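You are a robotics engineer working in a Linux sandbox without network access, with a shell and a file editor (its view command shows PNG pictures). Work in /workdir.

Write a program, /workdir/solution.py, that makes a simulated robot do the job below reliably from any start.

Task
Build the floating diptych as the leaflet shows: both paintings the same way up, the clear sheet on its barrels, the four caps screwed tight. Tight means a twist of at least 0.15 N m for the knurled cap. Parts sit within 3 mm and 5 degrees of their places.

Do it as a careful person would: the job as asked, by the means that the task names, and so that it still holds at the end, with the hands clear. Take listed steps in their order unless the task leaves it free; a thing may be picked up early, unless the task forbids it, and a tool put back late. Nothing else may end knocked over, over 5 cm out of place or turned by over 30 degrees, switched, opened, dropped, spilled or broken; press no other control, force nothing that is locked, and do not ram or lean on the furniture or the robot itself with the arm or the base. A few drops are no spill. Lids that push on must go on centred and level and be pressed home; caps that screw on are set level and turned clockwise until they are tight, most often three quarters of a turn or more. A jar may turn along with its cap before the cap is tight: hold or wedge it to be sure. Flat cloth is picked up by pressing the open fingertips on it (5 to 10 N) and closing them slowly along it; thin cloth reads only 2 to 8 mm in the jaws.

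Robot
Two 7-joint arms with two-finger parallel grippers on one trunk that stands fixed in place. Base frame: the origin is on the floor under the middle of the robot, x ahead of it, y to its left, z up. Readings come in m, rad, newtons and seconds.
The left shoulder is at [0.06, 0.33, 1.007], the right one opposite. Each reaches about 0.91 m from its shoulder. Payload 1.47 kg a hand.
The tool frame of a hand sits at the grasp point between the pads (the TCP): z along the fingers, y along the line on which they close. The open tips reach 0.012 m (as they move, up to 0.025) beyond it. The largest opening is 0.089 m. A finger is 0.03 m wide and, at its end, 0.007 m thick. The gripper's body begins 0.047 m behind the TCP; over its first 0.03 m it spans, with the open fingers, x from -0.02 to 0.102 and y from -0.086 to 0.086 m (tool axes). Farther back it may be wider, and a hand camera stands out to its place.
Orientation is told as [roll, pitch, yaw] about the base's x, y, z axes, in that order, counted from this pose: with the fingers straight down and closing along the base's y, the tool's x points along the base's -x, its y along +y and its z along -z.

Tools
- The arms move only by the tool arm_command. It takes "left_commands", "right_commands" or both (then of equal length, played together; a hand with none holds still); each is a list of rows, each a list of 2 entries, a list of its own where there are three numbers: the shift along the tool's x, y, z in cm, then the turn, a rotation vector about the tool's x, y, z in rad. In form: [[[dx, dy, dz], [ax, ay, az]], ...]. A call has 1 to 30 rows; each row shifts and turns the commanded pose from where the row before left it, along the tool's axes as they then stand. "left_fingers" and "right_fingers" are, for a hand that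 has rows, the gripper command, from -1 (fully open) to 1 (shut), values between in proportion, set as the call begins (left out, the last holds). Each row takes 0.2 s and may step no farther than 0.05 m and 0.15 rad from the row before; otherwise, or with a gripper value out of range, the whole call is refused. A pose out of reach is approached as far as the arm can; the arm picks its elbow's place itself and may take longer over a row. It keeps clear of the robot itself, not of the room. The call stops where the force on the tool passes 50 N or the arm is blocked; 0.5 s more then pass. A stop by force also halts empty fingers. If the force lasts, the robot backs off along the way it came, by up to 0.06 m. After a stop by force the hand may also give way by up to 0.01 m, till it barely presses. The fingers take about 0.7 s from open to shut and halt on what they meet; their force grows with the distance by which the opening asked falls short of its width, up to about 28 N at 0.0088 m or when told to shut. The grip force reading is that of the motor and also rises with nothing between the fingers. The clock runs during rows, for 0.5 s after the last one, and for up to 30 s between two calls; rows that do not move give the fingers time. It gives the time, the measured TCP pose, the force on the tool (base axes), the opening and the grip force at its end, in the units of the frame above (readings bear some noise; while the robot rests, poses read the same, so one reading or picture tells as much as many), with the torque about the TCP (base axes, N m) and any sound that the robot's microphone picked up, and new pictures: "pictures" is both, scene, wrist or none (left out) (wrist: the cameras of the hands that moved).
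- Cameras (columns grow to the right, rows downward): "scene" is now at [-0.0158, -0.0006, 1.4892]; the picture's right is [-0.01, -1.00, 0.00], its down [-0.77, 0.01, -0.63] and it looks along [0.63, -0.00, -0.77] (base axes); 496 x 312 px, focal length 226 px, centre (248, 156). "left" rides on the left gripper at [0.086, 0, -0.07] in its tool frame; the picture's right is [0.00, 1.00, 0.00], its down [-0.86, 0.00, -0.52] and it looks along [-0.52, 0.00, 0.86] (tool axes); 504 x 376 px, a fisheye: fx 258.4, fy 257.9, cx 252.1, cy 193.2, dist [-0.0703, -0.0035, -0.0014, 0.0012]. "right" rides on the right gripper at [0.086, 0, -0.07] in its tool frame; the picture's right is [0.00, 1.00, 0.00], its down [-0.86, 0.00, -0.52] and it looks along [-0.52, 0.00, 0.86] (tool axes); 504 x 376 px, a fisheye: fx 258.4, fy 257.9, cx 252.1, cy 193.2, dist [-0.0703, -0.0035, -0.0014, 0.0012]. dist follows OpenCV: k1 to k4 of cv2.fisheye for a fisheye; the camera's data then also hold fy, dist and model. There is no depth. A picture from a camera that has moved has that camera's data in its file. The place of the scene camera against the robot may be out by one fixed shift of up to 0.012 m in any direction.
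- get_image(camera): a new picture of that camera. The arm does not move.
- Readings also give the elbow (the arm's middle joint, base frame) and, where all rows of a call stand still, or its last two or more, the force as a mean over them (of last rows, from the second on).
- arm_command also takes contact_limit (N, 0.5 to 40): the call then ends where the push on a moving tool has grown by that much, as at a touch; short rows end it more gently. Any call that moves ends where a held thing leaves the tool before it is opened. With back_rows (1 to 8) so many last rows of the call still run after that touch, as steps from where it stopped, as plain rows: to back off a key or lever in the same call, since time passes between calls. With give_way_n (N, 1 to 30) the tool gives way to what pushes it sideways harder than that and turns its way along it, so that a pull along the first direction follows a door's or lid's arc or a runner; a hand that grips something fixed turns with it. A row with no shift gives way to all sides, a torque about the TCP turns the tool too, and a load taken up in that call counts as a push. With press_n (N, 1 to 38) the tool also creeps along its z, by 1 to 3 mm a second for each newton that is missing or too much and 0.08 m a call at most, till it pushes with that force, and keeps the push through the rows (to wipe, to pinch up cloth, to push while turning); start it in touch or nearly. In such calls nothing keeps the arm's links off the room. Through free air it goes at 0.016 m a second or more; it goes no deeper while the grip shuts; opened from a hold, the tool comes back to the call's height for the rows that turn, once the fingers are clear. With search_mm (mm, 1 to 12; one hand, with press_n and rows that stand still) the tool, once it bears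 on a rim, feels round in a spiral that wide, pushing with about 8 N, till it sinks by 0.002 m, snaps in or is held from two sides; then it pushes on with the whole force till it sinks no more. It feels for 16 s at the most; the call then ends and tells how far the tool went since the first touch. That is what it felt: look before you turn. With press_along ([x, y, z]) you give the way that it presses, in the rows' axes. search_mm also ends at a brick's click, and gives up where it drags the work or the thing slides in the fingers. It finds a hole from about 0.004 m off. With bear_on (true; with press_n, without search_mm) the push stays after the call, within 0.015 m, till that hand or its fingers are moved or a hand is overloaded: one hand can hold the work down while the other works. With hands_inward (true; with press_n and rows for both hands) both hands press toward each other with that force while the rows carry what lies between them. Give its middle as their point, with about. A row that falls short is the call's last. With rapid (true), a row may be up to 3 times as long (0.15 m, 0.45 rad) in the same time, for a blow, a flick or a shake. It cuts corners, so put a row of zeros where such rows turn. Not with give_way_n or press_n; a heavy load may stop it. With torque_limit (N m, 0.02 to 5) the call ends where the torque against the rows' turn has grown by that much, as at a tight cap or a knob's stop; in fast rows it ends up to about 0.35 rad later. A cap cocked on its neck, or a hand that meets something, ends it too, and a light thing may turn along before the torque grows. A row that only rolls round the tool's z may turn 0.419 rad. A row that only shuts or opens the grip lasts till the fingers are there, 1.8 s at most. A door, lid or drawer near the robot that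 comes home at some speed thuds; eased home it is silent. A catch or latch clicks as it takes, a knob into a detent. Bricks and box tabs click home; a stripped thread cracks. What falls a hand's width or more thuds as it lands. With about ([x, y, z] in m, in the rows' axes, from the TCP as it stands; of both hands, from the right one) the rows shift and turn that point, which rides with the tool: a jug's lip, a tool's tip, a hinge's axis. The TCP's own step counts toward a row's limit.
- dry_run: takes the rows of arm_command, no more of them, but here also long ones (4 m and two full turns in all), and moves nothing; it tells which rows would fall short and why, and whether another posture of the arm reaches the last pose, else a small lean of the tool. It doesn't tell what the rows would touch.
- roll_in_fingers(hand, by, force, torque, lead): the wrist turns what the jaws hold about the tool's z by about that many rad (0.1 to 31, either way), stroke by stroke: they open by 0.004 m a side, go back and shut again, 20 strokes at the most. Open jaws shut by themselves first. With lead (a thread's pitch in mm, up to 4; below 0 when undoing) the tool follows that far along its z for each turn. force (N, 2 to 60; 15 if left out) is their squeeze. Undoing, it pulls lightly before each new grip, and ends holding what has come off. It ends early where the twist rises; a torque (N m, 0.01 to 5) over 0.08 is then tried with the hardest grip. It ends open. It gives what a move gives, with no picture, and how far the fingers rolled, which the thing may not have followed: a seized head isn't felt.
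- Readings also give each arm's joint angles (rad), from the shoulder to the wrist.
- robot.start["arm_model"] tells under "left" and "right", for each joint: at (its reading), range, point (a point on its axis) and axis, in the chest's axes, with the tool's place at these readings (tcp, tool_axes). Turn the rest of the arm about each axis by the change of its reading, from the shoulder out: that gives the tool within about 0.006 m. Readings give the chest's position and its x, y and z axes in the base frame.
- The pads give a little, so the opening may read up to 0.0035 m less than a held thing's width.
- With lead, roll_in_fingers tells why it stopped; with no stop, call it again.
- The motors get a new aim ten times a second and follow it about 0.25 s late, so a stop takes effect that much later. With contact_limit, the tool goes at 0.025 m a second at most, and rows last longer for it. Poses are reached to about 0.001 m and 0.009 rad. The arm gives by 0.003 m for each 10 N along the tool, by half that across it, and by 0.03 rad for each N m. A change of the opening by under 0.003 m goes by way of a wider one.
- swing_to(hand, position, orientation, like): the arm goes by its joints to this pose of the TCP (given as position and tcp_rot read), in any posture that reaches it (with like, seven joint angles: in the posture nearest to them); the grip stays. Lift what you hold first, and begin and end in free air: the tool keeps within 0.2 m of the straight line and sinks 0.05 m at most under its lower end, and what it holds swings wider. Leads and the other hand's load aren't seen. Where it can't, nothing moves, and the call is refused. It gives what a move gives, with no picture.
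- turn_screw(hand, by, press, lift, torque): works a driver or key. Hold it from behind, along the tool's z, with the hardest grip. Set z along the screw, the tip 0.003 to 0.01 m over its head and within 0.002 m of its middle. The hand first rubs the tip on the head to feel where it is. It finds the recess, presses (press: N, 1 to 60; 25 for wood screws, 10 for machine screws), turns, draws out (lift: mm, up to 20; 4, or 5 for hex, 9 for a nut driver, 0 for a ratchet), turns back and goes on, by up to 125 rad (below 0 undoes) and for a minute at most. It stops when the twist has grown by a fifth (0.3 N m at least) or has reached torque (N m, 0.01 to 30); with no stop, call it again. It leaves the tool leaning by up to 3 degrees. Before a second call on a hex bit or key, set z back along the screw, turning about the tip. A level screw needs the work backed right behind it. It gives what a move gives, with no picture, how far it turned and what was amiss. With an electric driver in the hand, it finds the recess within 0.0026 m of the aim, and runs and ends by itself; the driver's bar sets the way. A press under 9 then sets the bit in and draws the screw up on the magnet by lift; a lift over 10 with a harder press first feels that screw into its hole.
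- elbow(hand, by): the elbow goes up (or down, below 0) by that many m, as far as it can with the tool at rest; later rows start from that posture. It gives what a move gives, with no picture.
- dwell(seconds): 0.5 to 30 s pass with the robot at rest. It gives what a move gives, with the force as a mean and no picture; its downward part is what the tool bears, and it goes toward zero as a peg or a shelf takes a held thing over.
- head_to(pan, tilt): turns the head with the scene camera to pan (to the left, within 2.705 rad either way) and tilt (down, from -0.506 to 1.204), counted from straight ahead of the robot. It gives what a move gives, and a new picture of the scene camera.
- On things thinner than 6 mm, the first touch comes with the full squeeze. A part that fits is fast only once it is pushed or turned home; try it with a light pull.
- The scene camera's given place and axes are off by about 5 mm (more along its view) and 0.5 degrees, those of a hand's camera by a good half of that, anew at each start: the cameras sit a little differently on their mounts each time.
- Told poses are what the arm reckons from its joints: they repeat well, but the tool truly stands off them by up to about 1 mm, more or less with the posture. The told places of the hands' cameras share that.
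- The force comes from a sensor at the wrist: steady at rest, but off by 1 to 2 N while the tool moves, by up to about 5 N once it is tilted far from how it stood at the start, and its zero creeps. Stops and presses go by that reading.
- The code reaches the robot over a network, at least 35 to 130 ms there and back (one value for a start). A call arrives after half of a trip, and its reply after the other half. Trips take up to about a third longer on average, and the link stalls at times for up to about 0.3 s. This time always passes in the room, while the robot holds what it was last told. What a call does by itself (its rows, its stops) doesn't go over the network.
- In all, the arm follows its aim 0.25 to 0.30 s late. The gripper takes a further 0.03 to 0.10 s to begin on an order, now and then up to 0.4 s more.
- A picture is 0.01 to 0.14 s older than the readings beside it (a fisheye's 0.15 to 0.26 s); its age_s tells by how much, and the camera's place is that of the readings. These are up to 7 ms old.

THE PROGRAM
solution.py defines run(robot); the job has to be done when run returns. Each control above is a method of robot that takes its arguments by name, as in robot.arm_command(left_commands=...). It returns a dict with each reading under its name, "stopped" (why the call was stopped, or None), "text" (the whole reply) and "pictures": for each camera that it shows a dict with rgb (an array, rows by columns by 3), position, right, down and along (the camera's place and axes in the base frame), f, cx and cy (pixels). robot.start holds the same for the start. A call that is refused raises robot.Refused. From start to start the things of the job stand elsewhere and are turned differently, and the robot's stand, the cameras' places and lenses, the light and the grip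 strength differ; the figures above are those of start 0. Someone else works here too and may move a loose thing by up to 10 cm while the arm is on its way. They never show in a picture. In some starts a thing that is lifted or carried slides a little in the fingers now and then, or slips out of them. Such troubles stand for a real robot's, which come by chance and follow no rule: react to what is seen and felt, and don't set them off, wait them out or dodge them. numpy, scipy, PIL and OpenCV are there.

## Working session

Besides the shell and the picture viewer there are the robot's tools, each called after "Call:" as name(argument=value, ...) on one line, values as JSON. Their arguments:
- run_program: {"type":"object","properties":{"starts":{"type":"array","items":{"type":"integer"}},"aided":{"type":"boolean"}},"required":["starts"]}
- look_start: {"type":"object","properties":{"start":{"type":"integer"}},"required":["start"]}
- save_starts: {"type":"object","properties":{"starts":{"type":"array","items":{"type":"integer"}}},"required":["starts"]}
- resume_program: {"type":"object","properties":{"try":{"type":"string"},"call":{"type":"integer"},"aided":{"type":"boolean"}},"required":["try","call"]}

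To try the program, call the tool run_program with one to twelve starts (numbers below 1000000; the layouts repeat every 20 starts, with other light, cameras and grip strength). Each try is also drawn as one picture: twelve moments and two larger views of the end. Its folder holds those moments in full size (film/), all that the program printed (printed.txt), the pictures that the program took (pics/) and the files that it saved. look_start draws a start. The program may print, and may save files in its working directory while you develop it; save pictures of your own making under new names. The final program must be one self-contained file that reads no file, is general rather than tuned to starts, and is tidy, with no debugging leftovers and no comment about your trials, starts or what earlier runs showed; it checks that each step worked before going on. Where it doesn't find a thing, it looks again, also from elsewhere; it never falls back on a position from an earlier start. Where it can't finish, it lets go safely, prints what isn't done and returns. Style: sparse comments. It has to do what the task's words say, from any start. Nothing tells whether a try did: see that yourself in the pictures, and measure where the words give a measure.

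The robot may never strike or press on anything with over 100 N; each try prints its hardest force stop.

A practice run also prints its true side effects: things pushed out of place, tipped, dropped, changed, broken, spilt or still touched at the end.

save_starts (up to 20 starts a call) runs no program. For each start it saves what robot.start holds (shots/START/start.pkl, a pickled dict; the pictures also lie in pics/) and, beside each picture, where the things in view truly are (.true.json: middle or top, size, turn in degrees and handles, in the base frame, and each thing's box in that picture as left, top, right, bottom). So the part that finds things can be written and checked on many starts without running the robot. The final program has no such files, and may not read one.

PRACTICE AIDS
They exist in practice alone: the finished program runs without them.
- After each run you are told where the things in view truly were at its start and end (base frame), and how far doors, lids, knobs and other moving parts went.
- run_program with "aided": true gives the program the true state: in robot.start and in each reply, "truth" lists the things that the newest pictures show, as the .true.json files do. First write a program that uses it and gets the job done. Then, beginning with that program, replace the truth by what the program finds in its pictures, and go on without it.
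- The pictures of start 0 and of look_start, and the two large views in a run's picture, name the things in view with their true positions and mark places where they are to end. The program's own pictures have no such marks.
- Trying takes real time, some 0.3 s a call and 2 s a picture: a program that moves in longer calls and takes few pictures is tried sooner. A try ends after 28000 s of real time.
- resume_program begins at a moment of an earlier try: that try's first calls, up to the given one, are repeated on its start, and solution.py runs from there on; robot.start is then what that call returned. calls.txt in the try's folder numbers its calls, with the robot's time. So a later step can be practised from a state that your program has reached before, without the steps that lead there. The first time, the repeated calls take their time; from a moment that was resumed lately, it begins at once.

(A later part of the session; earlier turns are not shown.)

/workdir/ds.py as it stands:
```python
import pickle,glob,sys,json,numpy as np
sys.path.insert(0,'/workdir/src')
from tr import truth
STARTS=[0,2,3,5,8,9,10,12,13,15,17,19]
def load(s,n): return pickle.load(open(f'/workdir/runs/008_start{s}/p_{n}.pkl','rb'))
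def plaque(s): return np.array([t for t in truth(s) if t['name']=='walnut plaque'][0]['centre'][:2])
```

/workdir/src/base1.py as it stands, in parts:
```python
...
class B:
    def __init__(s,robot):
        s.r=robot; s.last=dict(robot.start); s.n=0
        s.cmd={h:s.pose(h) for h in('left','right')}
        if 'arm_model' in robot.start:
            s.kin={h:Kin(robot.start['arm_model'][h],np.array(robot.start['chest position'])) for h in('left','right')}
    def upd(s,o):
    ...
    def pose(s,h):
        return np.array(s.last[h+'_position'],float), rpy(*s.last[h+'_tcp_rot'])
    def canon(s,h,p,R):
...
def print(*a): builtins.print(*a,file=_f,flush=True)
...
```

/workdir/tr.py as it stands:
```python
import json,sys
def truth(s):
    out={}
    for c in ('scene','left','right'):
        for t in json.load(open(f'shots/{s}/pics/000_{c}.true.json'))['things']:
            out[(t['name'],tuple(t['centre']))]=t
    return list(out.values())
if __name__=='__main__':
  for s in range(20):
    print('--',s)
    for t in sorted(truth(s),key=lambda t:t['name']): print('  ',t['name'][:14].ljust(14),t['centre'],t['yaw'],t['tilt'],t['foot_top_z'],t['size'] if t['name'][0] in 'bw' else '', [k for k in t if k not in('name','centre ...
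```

View /workdir/v/a.png

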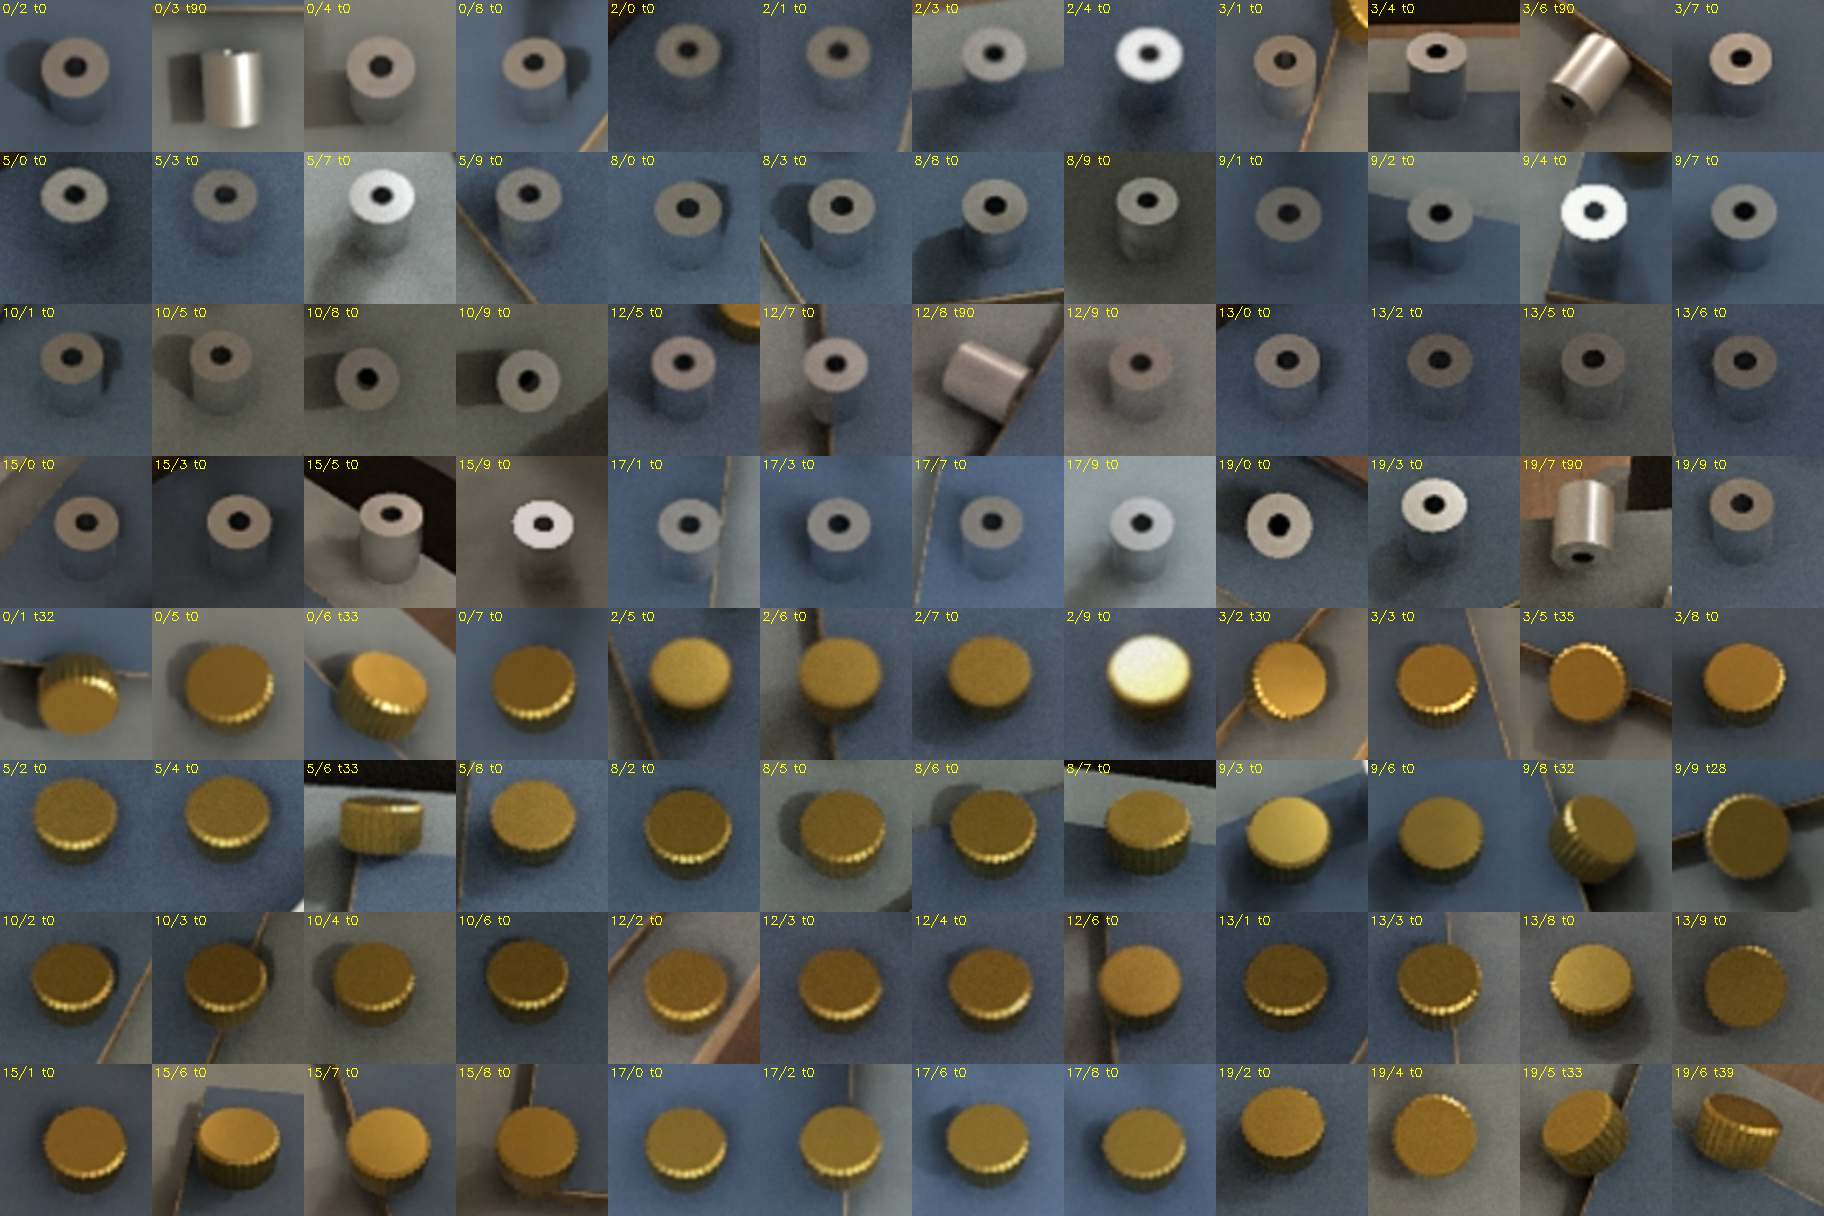

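```bash
cd /workdir; cat > src/10_head.py <<'E'
"""Builds the floating diptych: paintings, spacer barrels, clear sheet, knurled caps.

The right hand fetches every loose part. Both hands carry the sheet by its short edges.
Poses come from fitting the parts' outlines to pictures of the hand cameras, whose
mounts are first calibrated on the plaque.
"""
import itertools
import math
from dataclasses import dataclass

import cv2
import numpy as np
from scipy.ndimage import gaussian_filter1d, maximum_filter
from scipy.spatial.transform import Rotation

cv2.setNumThreads(1)

PI = math.pi
EX, EY, EZ = np.eye(3)
DOWN = np.diag([-1.0, 1.0, -1.0])

# The kit, in metres. Boxes are given by half sizes, with y along the plaque's length.
PLAQUE = np.array([0.080, 0.110, 0.009])
POCKET = np.array([0.046, 0.029, 0.002])
POCKET_Y = {"summer": 0.037, "evening": -0.037}
STUDS = [np.array([x, y, 0.0]) for x in (0.06, -0.06) for y in (0.09, -0.09)]
STUD_HEIGHT = 0.033
PAINTING = np.array([0.045, 0.028, 0.0075])
BORDER = 0.0022
SHEET = np.array([0.080, 0.110, 0.002])
SHEET_HOLE = 0.0035
BOARD = np.array([0.165, 0.440, 0.0045])
BARREL_R, BARREL_BORE, BARREL_H = 0.00925, 0.0032, 0.022
CAP_R, CAP_H = 0.0125, 0.014
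TABLE_GUESS = 0.74


def rot(vector):
    return cv2.Rodrigues(np.asarray(vector, float))[0]


def rotvec(matrix):
    return Rotation.from_matrix(matrix).as_rotvec()


def unit(v):
    return v / (np.linalg.norm(v, axis=-1, keepdims=True) + 1e-12)


def wrap(angle):
    return (angle + PI) % (2 * PI) - PI


def heading(v):
    return math.atan2(v[1], v[0])


def apart(a, b):
    return float(np.linalg.norm(np.asarray(a)[:2] - np.asarray(b)[:2]))


def corners(half):
    return np.array(list(itertools.product((-1, 1), repeat=3))) * half


@dataclass
class Pose:
    p: np.ndarray
    R: np.ndarray

    @staticmethod
    def flat(p, yaw=0.0):
        return Pose(np.array(p, float), rot(EZ * yaw))

    def __matmul__(self, other):
        return Pose(self.at(other.p), self.R @ other.R)

    def at(self, local):
        return self.p + np.asarray(local) @ self.R.T

    def local(self, points):
        return (np.asarray(points) - self.p) @ self.R

    def inverse(self):
        return Pose(-self.p @ self.R, self.R.T)

    def moved(self, shift):
        return Pose(self.p + shift, self.R)

    @property
    def yaw(self):
        return heading(self.R[:, 0])

    @property
    def tilt(self):
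        return math.acos(min(1.0, abs(self.R[2, 2])))


def fingertip(width):
    """How far the fingertips reach beyond the TCP at this opening."""
    return float(np.interp(width, [0, 0.012, 0.025, 0.04, 0.056, 0.07, 0.089],
                           [0.0245, 0.0254, 0.0254, 0.0245, 0.022, 0.0189, 0.0124]))


def hand_blocks(width):
    """The fingers, their links and the gripper's body as (low, high) corners in tool axes."""
    tip, half = fingertip(width), width / 2
    blocks = [([-0.022, -0.046, -0.15], [0.04, 0.046, -0.047])]
    for s in (-1, 1):
        blocks += [([-0.012, s * half, tip - 0.012], [0.012, s * (half + 0.0075), tip]),
                   ([-0.016, s * half, tip - 0.05], [0.016, s * (half + 0.011), tip - 0.012]),
                   ([-0.018, s * half, tip - 0.07], [0.018, s * (half + 0.026), tip - 0.042]),
                   ([-0.018, s * half, -0.085], [0.018, s * (half + 0.046), tip - 0.06])]
    return [(np.minimum(a, b), np.maximum(a, b)) for a, b in blocks]
E
cat > src/20_view.py <<'E'


# ---------------------------------------------------------------- pictures

class View:
    """A picture with its camera. The mount is the camera's true offset from its told pose."""

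    def __init__(self, picture, mount=None, tool=None, width=None):
        self.image = picture["rgb"].astype(np.float32)
        u, _, vt = np.linalg.svd(np.array([picture[k] for k in ("right", "down", "along")], float).T)
        self.told = Pose(np.array(picture["position"], float), u @ vt)
        self.focal = np.array([picture["f"], picture.get("fy", picture["f"])])
        self.centre = np.array([picture["cx"], picture["cy"]]) - 0.5
        self.dist = picture.get("dist")
        self.tool, self.width = tool, width
        self.set_mount(np.zeros(6) if mount is None else mount)
        self.clear = np.ones(self.image.shape[:2], np.uint8)
        if tool is not None:
            self.hide_hand()
        self.clear[[0, -1], :] = self.clear[:, [0, -1]] = 0

    def set_mount(self, mount):
        self.eye = self.told @ Pose(mount[:3], rot(mount[3:]))

    def hide_hand(self):
        rows, columns = np.indices(self.clear.shape)
        self.clear[np.hypot(columns - self.centre[0], rows - self.centre[1]) > 0.99 * self.focal[0]] = 0
        self.clear[int(self.centre[1] + 0.53 * self.focal[1]):] = 0
        for low, high in hand_blocks(self.width)[1:]:
            self.hide(self.tool.at((low + high) / 2 + corners((high - low) / 2)))

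    def hide(self, points):
        """Leaves out the part of the picture that the hull of these points covers."""
        hull = cv2.convexHull(np.clip(self.project(points), -2000, 2000).round().astype(np.int32))
        cv2.fillConvexPoly(self.clear, hull, 0)

    def project(self, points):
        q = self.eye.local(points)
        if self.dist is None:
            return q[..., :2] / np.maximum(q[..., 2:], 1e-3) * self.focal + self.centre
        radius = np.hypot(q[..., 0], q[..., 1]) + 1e-12
        angle = np.minimum(np.arctan2(radius, q[..., 2]), 1.6)
        bent = angle * np.polyval([*self.dist[::-1], 1], angle ** 2)
        return q[..., :2] * (bent / radius)[..., None] * self.focal + self.centre

    def slide(self, point, z):
        """The point at height z that lies on the same line of sight."""
        ray = np.asarray(point) - self.eye.p
        return self.eye.p + ray * (z - self.eye.p[2]) / ray[2]

    def sample(self, uv):
        """Colours at these pixel places (an array of rows), and whether each is unhidden."""
        uv = uv.astype(np.float32)
        return (cv2.remap(self.image, uv, None, cv2.INTER_LINEAR),
                cv2.remap(self.clear, uv, None, cv2.INTER_NEAREST) > 0)


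class TopView:
    """A picture laid onto a level plane; rows run along x and columns along y."""

    def __init__(self, view, middle, half, step):
        self.step = step
        x, y = (np.arange(-h, h + 1e-9, step) for h in half)
        self.points = np.stack(np.broadcast_arrays(middle[0] + x[:, None], middle[1] + y, middle[2]), -1)
        self.image, self.clear = view.sample(view.project(self.points))

    def peaks(self, score, least, spacing, count):
        tops = (score >= maximum_filter(score, int(spacing / self.step) | 1)) & (score > least)
        return sorted(zip(*np.nonzero(tops)), key=lambda at: -score[at])[:count]


# ---------------------------------------------------------------- fitting outlines

LIGHT = np.array([0.3, 0.5, 0.2])
WARM = np.array([1.0, 0.0, -1.0])
WHITE = np.array([0.3, 0.2, 0.5])
GOLD = np.array([0.5, 0.5, -1.0])
GREEN = np.array([-0.3, 1.0, 0.0])
ANY = np.zeros(3)


def edge(points, along, outward, tint):
    """Outline samples: place, direction, the side on which the tint falls off, and the tint."""
    return np.stack(np.broadcast_arrays(points, along, outward, tint), 1)


def sides(half):
    """A rectangle's sides as (outward normal, its distance, direction, half length)."""
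    return [(s * n, half[i], t, half[1 - i]) for i, (n, t) in enumerate(((EX, EY), (EY, EX))) for s in (-1, 1)]


def line(middle, along, half, outward, tint, spacing):
    steps = np.linspace(-half, half, max(2, round(2 * half / spacing) + 1))
    return edge(middle + steps[:, None] * along, along, outward, tint)


def ring(centre, radius, tint, count, dark_inside=False):
    angle = np.arange(count) * 2 * PI / count
    out = np.stack([np.cos(angle), np.sin(angle), 0 * angle], 1)
    return edge(centre + radius * out, np.cross(EZ, out), -out if dark_inside else out, tint)


def box_outline(eye, half, tint, spacing, top=None):
    """A box from above: the foot of each side that faces the camera, else its top edge."""
    top = half[2] if top is None else top
    return [line(n * d + EZ * (top - 2 * half[2] * (eye @ n > d)), t, length - spacing / 2, n, tint, spacing)
            for n, d, t, length in sides(half)]


def cylinder_outline(eye, profile, tint, count):
    """The silhouette of a turned part, from the (radius, height) corners of its profile."""
    angle = np.arange(count) * 2 * PI / count
    out = np.stack([np.cos(angle), np.sin(angle), 0 * angle], 1)
    rims = np.array([radius * out + height * EZ for radius, height in profile])
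    sight = eye - rims
    outermost = np.argmax(np.arctan2(-(sight * out).sum(-1), sight[..., 2] * np.sign(eye[2])), 0)
    parts = [edge(rims[outermost, np.arange(count)], np.cross(EZ, out), out, tint)]
    radius, off_axis = max(r for r, _ in profile), np.hypot(*eye[:2])
    heights = [h for r, h in profile if r == radius]
    if off_axis > 0.3 * abs(eye[2]):
        parts[0] = parts[0][np.abs(out @ unit(eye * [1, 1, 0]) - radius / off_axis) > 0.15]
        for s in (-1, 1):
            n = rot(EZ * (heading(eye) + s * math.acos(min(1.0, radius / off_axis)))) @ EX
            parts.append(line(n * radius + EZ * np.mean(heights), EZ, 0.4 * np.ptp(heights), n, tint, 0.0025))
    return parts


@dataclass
class Fit:
    pose: Pose
    share: float
    count: int
    error: np.ndarray
    mount: np.ndarray = None

    def good(self, share=0.6, count=12):
        return self.share >= share and self.count >= count


def find_edges(view, pose, outline, reach):
    """Looks across each outline sample for the strongest edge within reach pixels."""
    samples = np.concatenate(outline(pose.local(view.eye.p)))
    local, tint = samples[:, 0], samples[:, 3]
    uv = view.project(pose.at(local))
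    along = unit(view.project(pose.at(local + 1e-4 * samples[:, 1])) - uv)
    normal = along[:, ::-1] * [1, -1]
    normal *= np.sign(((view.project(pose.at(local + 1e-4 * samples[:, 2])) - uv) * normal).sum(1))[:, None]
    steps = np.arange(-reach - 2, reach + 2.01, 0.5)
    across = uv[:, None] + steps[:, None] * normal[:, None]
    colours, clear = zip(*(view.sample(across + k * along[:, None]) for k in (-1, 0, 1)))
    colours, clear = np.mean(colours, 0), clear[1]
    slope = -gaussian_filter1d(colours, 1.5, axis=1, order=1, mode="nearest") * 2
    fall = np.where(tint.any(1)[:, None], (slope * tint[:, None]).sum(-1), np.linalg.norm(slope, axis=-1) * 0.6)
    fall /= colours.mean((1, 2))[:, None] + 25
    peak = np.zeros_like(clear)
    peak[:, 1:-1] = (fall[:, 1:-1] >= fall[:, :-2]) & (fall[:, 1:-1] > fall[:, 2:])
    merit = np.minimum(fall, 0.12) * np.exp(-0.5 * (steps / reach) ** 2) * (peak & clear & (np.abs(steps) <= reach))
    rows, best = np.arange(len(uv)), np.clip(np.argmax(merit, 1), 1, len(steps) - 2)
    before, at, after = (fall[rows, best + k] for k in (-1, 0, 1))
    offset = steps[best] + 0.25 * (before - after) / np.minimum(before - 2 * at + after, -1e-9)
    weight = np.clip((at - 0.008) / 0.03, 0, 1) * (merit[rows, best] > 0)
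    usable = clear[:, np.abs(steps) <= 2.5].all(1)
    found = uv + np.clip(offset, -reach, reach)[:, None] * normal
    return local[usable], normal[usable], found[usable], weight[usable], tint[usable].any(1)


def fit(views, outline, start, spread, reaches=(6, 3, 2), axes=np.eye(3), mount=None):
    """Fits a pose to the pictures, within the spread (shift, then turn) about the start.

    With a mount given, the camera's mount is fitted as well. A last unknown takes up the
    blur that widens bright shapes.
    """
    prior = np.r_[spread, 0.25, [0.005] * 3 + [0.01] * 3 if mount is not None else []]
    x, pose = np.zeros(len(prior)), start
    weight = residual = np.zeros(0)
    normal_matrix = np.diag(prior ** -2)
    for reach in reaches:
        seen = [find_edges(view, pose, outline, reach) for view in views]
        if sum(len(s[0]) for s in seen) < 4:
            return Fit(start, 0.0, 0, prior[:6], mount)
        for _ in range(4):
            rows, residual = [], []
            for view, (local, normal, found, _, signed) in zip(views, seen):
                points = pose.at(local)
                uv = view.project(points)
                g = np.stack([((view.project(points + 1e-5 * e) - uv) * normal).sum(1) for e in np.eye(3)], 1) / 1e-5
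                row = [g @ axes, np.cross(points - pose.p, g) @ axes, signed[:, None]]
                if mount is not None:
                    row += [-g @ view.eye.R, -np.cross(points - view.eye.p, g) @ view.eye.R]
                rows.append(np.hstack(row))
                residual.append(((found - uv) * normal).sum(1) - x[6] * signed)
            jacobian, residual = np.vstack(rows), np.concatenate(residual)
            weight = np.concatenate([s[3] for s in seen])
            robust = weight / (1 + (residual / (0.22 * reach)) ** 2) / 0.5 ** 2
            normal_matrix = jacobian.T @ (jacobian * robust[:, None]) + np.diag(prior ** -2)
            x += np.linalg.solve(normal_matrix, jacobian.T @ (robust * residual) - x / prior ** 2)
            pose = Pose(start.p + axes @ x[:3], rot(axes @ x[3:6]) @ start.R)
            if mount is not None:
                for view in views:
                    view.set_mount(mount + x[7:])
    agree = (np.abs(residual) < 0.9) & (weight > 0.15)
    error = np.sqrt(np.diag(np.linalg.inv(normal_matrix)))[:6]
    return Fit(pose, float(agree.mean()), int(agree.sum()), error, None if mount is None else mount + x[7:])


def level_spread(shift, height, turn):
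    return [shift, shift, height, 1e-5, 1e-5, turn]
E
cat > src/30_shapes.py <<'E'


# ---------------------------------------------------------------- the parts' outlines

def plaque_outline(empty):
    """The plaque, with its origin in the middle of its top face, and its empty pockets."""
    def outline(eye):
        parts = box_outline(eye, PLAQUE, WARM, 0.005, top=0.0)
        for name in empty:
            middle = EY * POCKET_Y[name]
            for n, d, t, length in sides(POCKET):
                depth = 2 * POCKET[2] * ((eye - middle) @ n < d)
                parts.append(line(middle + n * d - EZ * depth, t, length - 0.005, n, LIGHT, 0.004))
        return parts
    return outline
E
cat > vt.py <<'E'
import glob,sys,os
sys.path.insert(0,'/workdir')
for f in sorted(glob.glob('/workdir/src/[1-4]*_*.py')): exec(compile(open(f).read(),f,'exec'))
from ds import *
from PIL import Image
np.set_printoptions(precision=2,suppress=True,linewidth=170)
def tool_of(l,h): return Pose(np.array(l[h+'_position']),Rotation.from_euler('xyz',l[h+'_tcp_rot']).as_matrix()@DOWN)
def mk(p,l,h='right',mount=None):
    if 'dist' not in p: return View(p)
    return View(p,mount,tool_of(l,h),l[h+'_width'])
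def draw(v,outline,pose,sc=2,crop=None,reach=2,txt=''):
    im=v.image.copy(); im[v.clear==0]=im[v.clear==0]*0.7+[50,0,0]
    im=cv2.resize(im.clip(0,255).astype(np.uint8),None,fx=sc,fy=sc,interpolation=cv2.INTER_CUBIC)
    if outline is not None:
        local,normal,found,w,_=find_edges(v,pose,outline,reach)
        uv=v.project(pose.at(local)); r=((found-uv)*normal).sum(1)
        for a,ri,wi in zip(uv,r,w):
            cv2.circle(im,tuple(((a+0.5)*sc-0.5).round().astype(int).tolist()),1,(0,255,0) if abs(ri)<0.9 and wi>0.15 else (255,0,0),-1)
    if crop:
        c=((v.project(pose.p)+0.5)*sc).round().astype(int); k=crop*sc
        im=np.pad(im,((k,k),(k,k),(0,0)))[max(0,c[1]):max(0,c[1])+2*k,max(0,c[0]):max(0,c[0])+2*k]
        im=np.pad(im,((0,2*k-im.shape[0]),(0,2*k-im.shape[1]),(0,0)))
    im=np.ascontiguousarray(im); cv2.putText(im,txt,(2,12),0,0.4,(255,255,0),1)
    return im
def grid(ims,cols,out='/workdir/v/a.png'):
    ims=list(ims); h=max(i.shape[0] for i in ims); w=max(i.shape[1] for i in ims)
    ims=[np.pad(i,((0,h-i.shape[0]),(0,w-i.shape[1]),(0,0))) for i in ims]
    ims+=[np.zeros_like(ims[0])]*(-len(ims)%cols)
    Image.fromarray(np.vstack([np.hstack(ims[i:i+cols]) for i in range(0,len(ims),cols)])).save(out)
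E
cat > t1.py <<'E'
from vt import *
import time
ims=[];M={}
for s in STARTS:
  for h in('right','left'):
    t0=time.time()
    vs=[mk(*load(s,f'c{h[0]}{k}'),h) for k in range(4)]
    P=Pose.flat([*plaque(s),0.767]); ol=plaque_outline(POCKET_Y)
    f=fit(vs,ol,P,level_spread(0.01,0.01,0.05),(12,8,4,2,2),mount=np.zeros(6)); M[s,h]=f.mount
    per=[fit([v],ol,f.pose,level_spread(0.01,0.01,0.05),(3,2)).pose.p-f.pose.p for v in vs]
    print(s,h,(f.pose.p-P.p)*1000,round(f.pose.yaw*1000,1),'sh %.2f'%f.share,f.mount*1000,'per',np.abs(per).max(0)*1000,'%.1fs'%(time.time()-t0))
    if s in(0,10) and h=='right': ims+=[draw(v,ol,f.pose,1) for v in vs]
pickle.dump(M,open('mounts.pkl','wb'))
grid(ims,4)
E
python3 t1.py
```

```text
0 right [ 0.34 -0.16 -0.09] 0.7 sh 0.85 [ 1.09  2.99  2.67  0.43  4.71 -5.26] per [0.17 0.2  0.63] 0.1s
0 left [-0.85 -0.13 -0.26] -19.3 sh 0.74 [-0.06  3.3  -1.95  3.2  -6.82 18.37] per [1.16 0.46 1.07] 0.1s
2 right [ 1.23 -0.09  1.51] -10.6 sh 0.91 [ 1.71 -1.19 -1.51 -1.95 -1.01  2.78] per [0.17 0.32 0.37] 0.1s
2 left [1.01 0.07 0.27] 9.9 sh 0.91 [-1.75  2.01 -6.34 -2.57  4.76 -5.77] per [0.13 0.27 0.64] 0.1s
3 right [-0.98  0.37 -0.59] -13.8 sh 0.91 [-2.34  0.15 -4.5  -0.67 -5.92 18.42] per [0.23 0.25 0.24] 0.1s
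3 left [-0.43 -0.71 -0.63] -2.4 sh 0.89 [-0.23  1.2  -4.09 -2.73  2.75  2.62] per [0.36 0.37 0.37] 0.1s
5 right [0.59 0.02 1.69] 3.1 sh 0.88 [-0.05 -0.67  1.18 14.69 -0.51 -4.68] per [0.13 0.24 0.48] 0.1s
5 left [ 0.61 -0.22 -1.18] 9.9 sh 0.88 [-0.99 -0.17 -0.13 -1.97  4.29 -8.15] per [0.21 0.3  0.4 ] 0.1s
8 right [-0.33  0.9  -0.63] 6.3 sh 0.86 [ 1.11  0.21  5.94  3.6   3.9  -2.99] per [0.43 0.33 0.4 ] 0.1s
8 left [-0.6   0.08 -0.  ] 3.8 sh 0.89 [-1.71  1.55  3.1   1.58  3.53 -8.49] per [0.26 0.25 0.86] 0.1s
9 right [-0.31  0.37  1.69] -0.9 sh 0.91 [-0.38  3.42  1.89  7.53 -3.23 -1.92] per [0.09 0.1  0.51] 0.1s
9 left [-0.67  0.11  0.1 ] 1.0 sh 0.90 [-1.37  3.08 -2.73 -1.54 -6.79 -3.97] per [0.2  0.22 0.52] 0.1s
10 right [ 0.59 -0.6  -0.71] -12.1 sh 0.87 [-1.25 -0.96 -1.23 -0.96 -2.32  7.26] per [0.3  0.45 0.72] 0.1s
10 left [ 0.07 -0.23  0.06] 0.5 sh 0.88 [-2.34  4.15 -1.78  5.4  -2.47 -1.09] per [0.1  0.15 0.38] 0.1s
12 right [-0.02 -0.7  -0.91] -6.1 sh 0.71 [ 1.83  0.36  0.75 -1.31 -6.64 11.39] per [0.86 1.74 1.23] 0.1s
12 left [-0.67 -0.7  -0.15] 3.0 sh 0.89 [-1.75 -3.84 -4.34  5.4   4.37 -5.92] per [0.32 0.44 0.68] 0.1s
13 right [ 0.36 -0.26 -1.42] 7.3 sh 0.94 [-1.01  1.16  3.71  8.05 -1.2  -9.29] per [0.12 0.15 0.36] 0.1s
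13 left [ 0.82  0.17 -0.76] -1.0 sh 0.90 [ 3.32  1.93  0.62 -1.46 -3.45  7.06] per [0.2  0.18 0.46] 0.1s
15 right [ 0.67 -0.65  0.14] 0.6 sh 0.87 [ 3.61  4.59  0.44  6.43 -2.46 -0.75] per [0.24 0.33 0.29] 0.1s
15 left [ 0.15 -0.97  0.09] -4.1 sh 0.91 [ 0.69 -0.26 -6.72  6.87 -4.59  5.24] per [0.08 0.09 0.35] 0.1s
17 right [ 0.11 -0.54 -0.18] 4.0 sh 0.92 [ 0.47  4.43 -2.35  4.98  3.87 -4.51] per [0.27 0.35 0.42] 0.1s
17 left [-0.14 -0.57 -0.75] -8.3 sh 0.81 [-0.54 -0.61 -0.32  1.4   1.29  3.85] per [0.16 1.11 1.11] 0.1s
19 right [ 0.46 -0.82  1.85] -6.4 sh 0.92 [-2.51 -0.86  0.9   5.86 -0.42 -0.73] per [0.38 0.45 0.51] 0.1s
19 left [-0.9  -0.54  0.35] -0.4 sh 0.92 [-0.99  1.5  -0.18  1.31 -1.33  2.48] per [0.15 0.2  0.4 ] 0.1s
```

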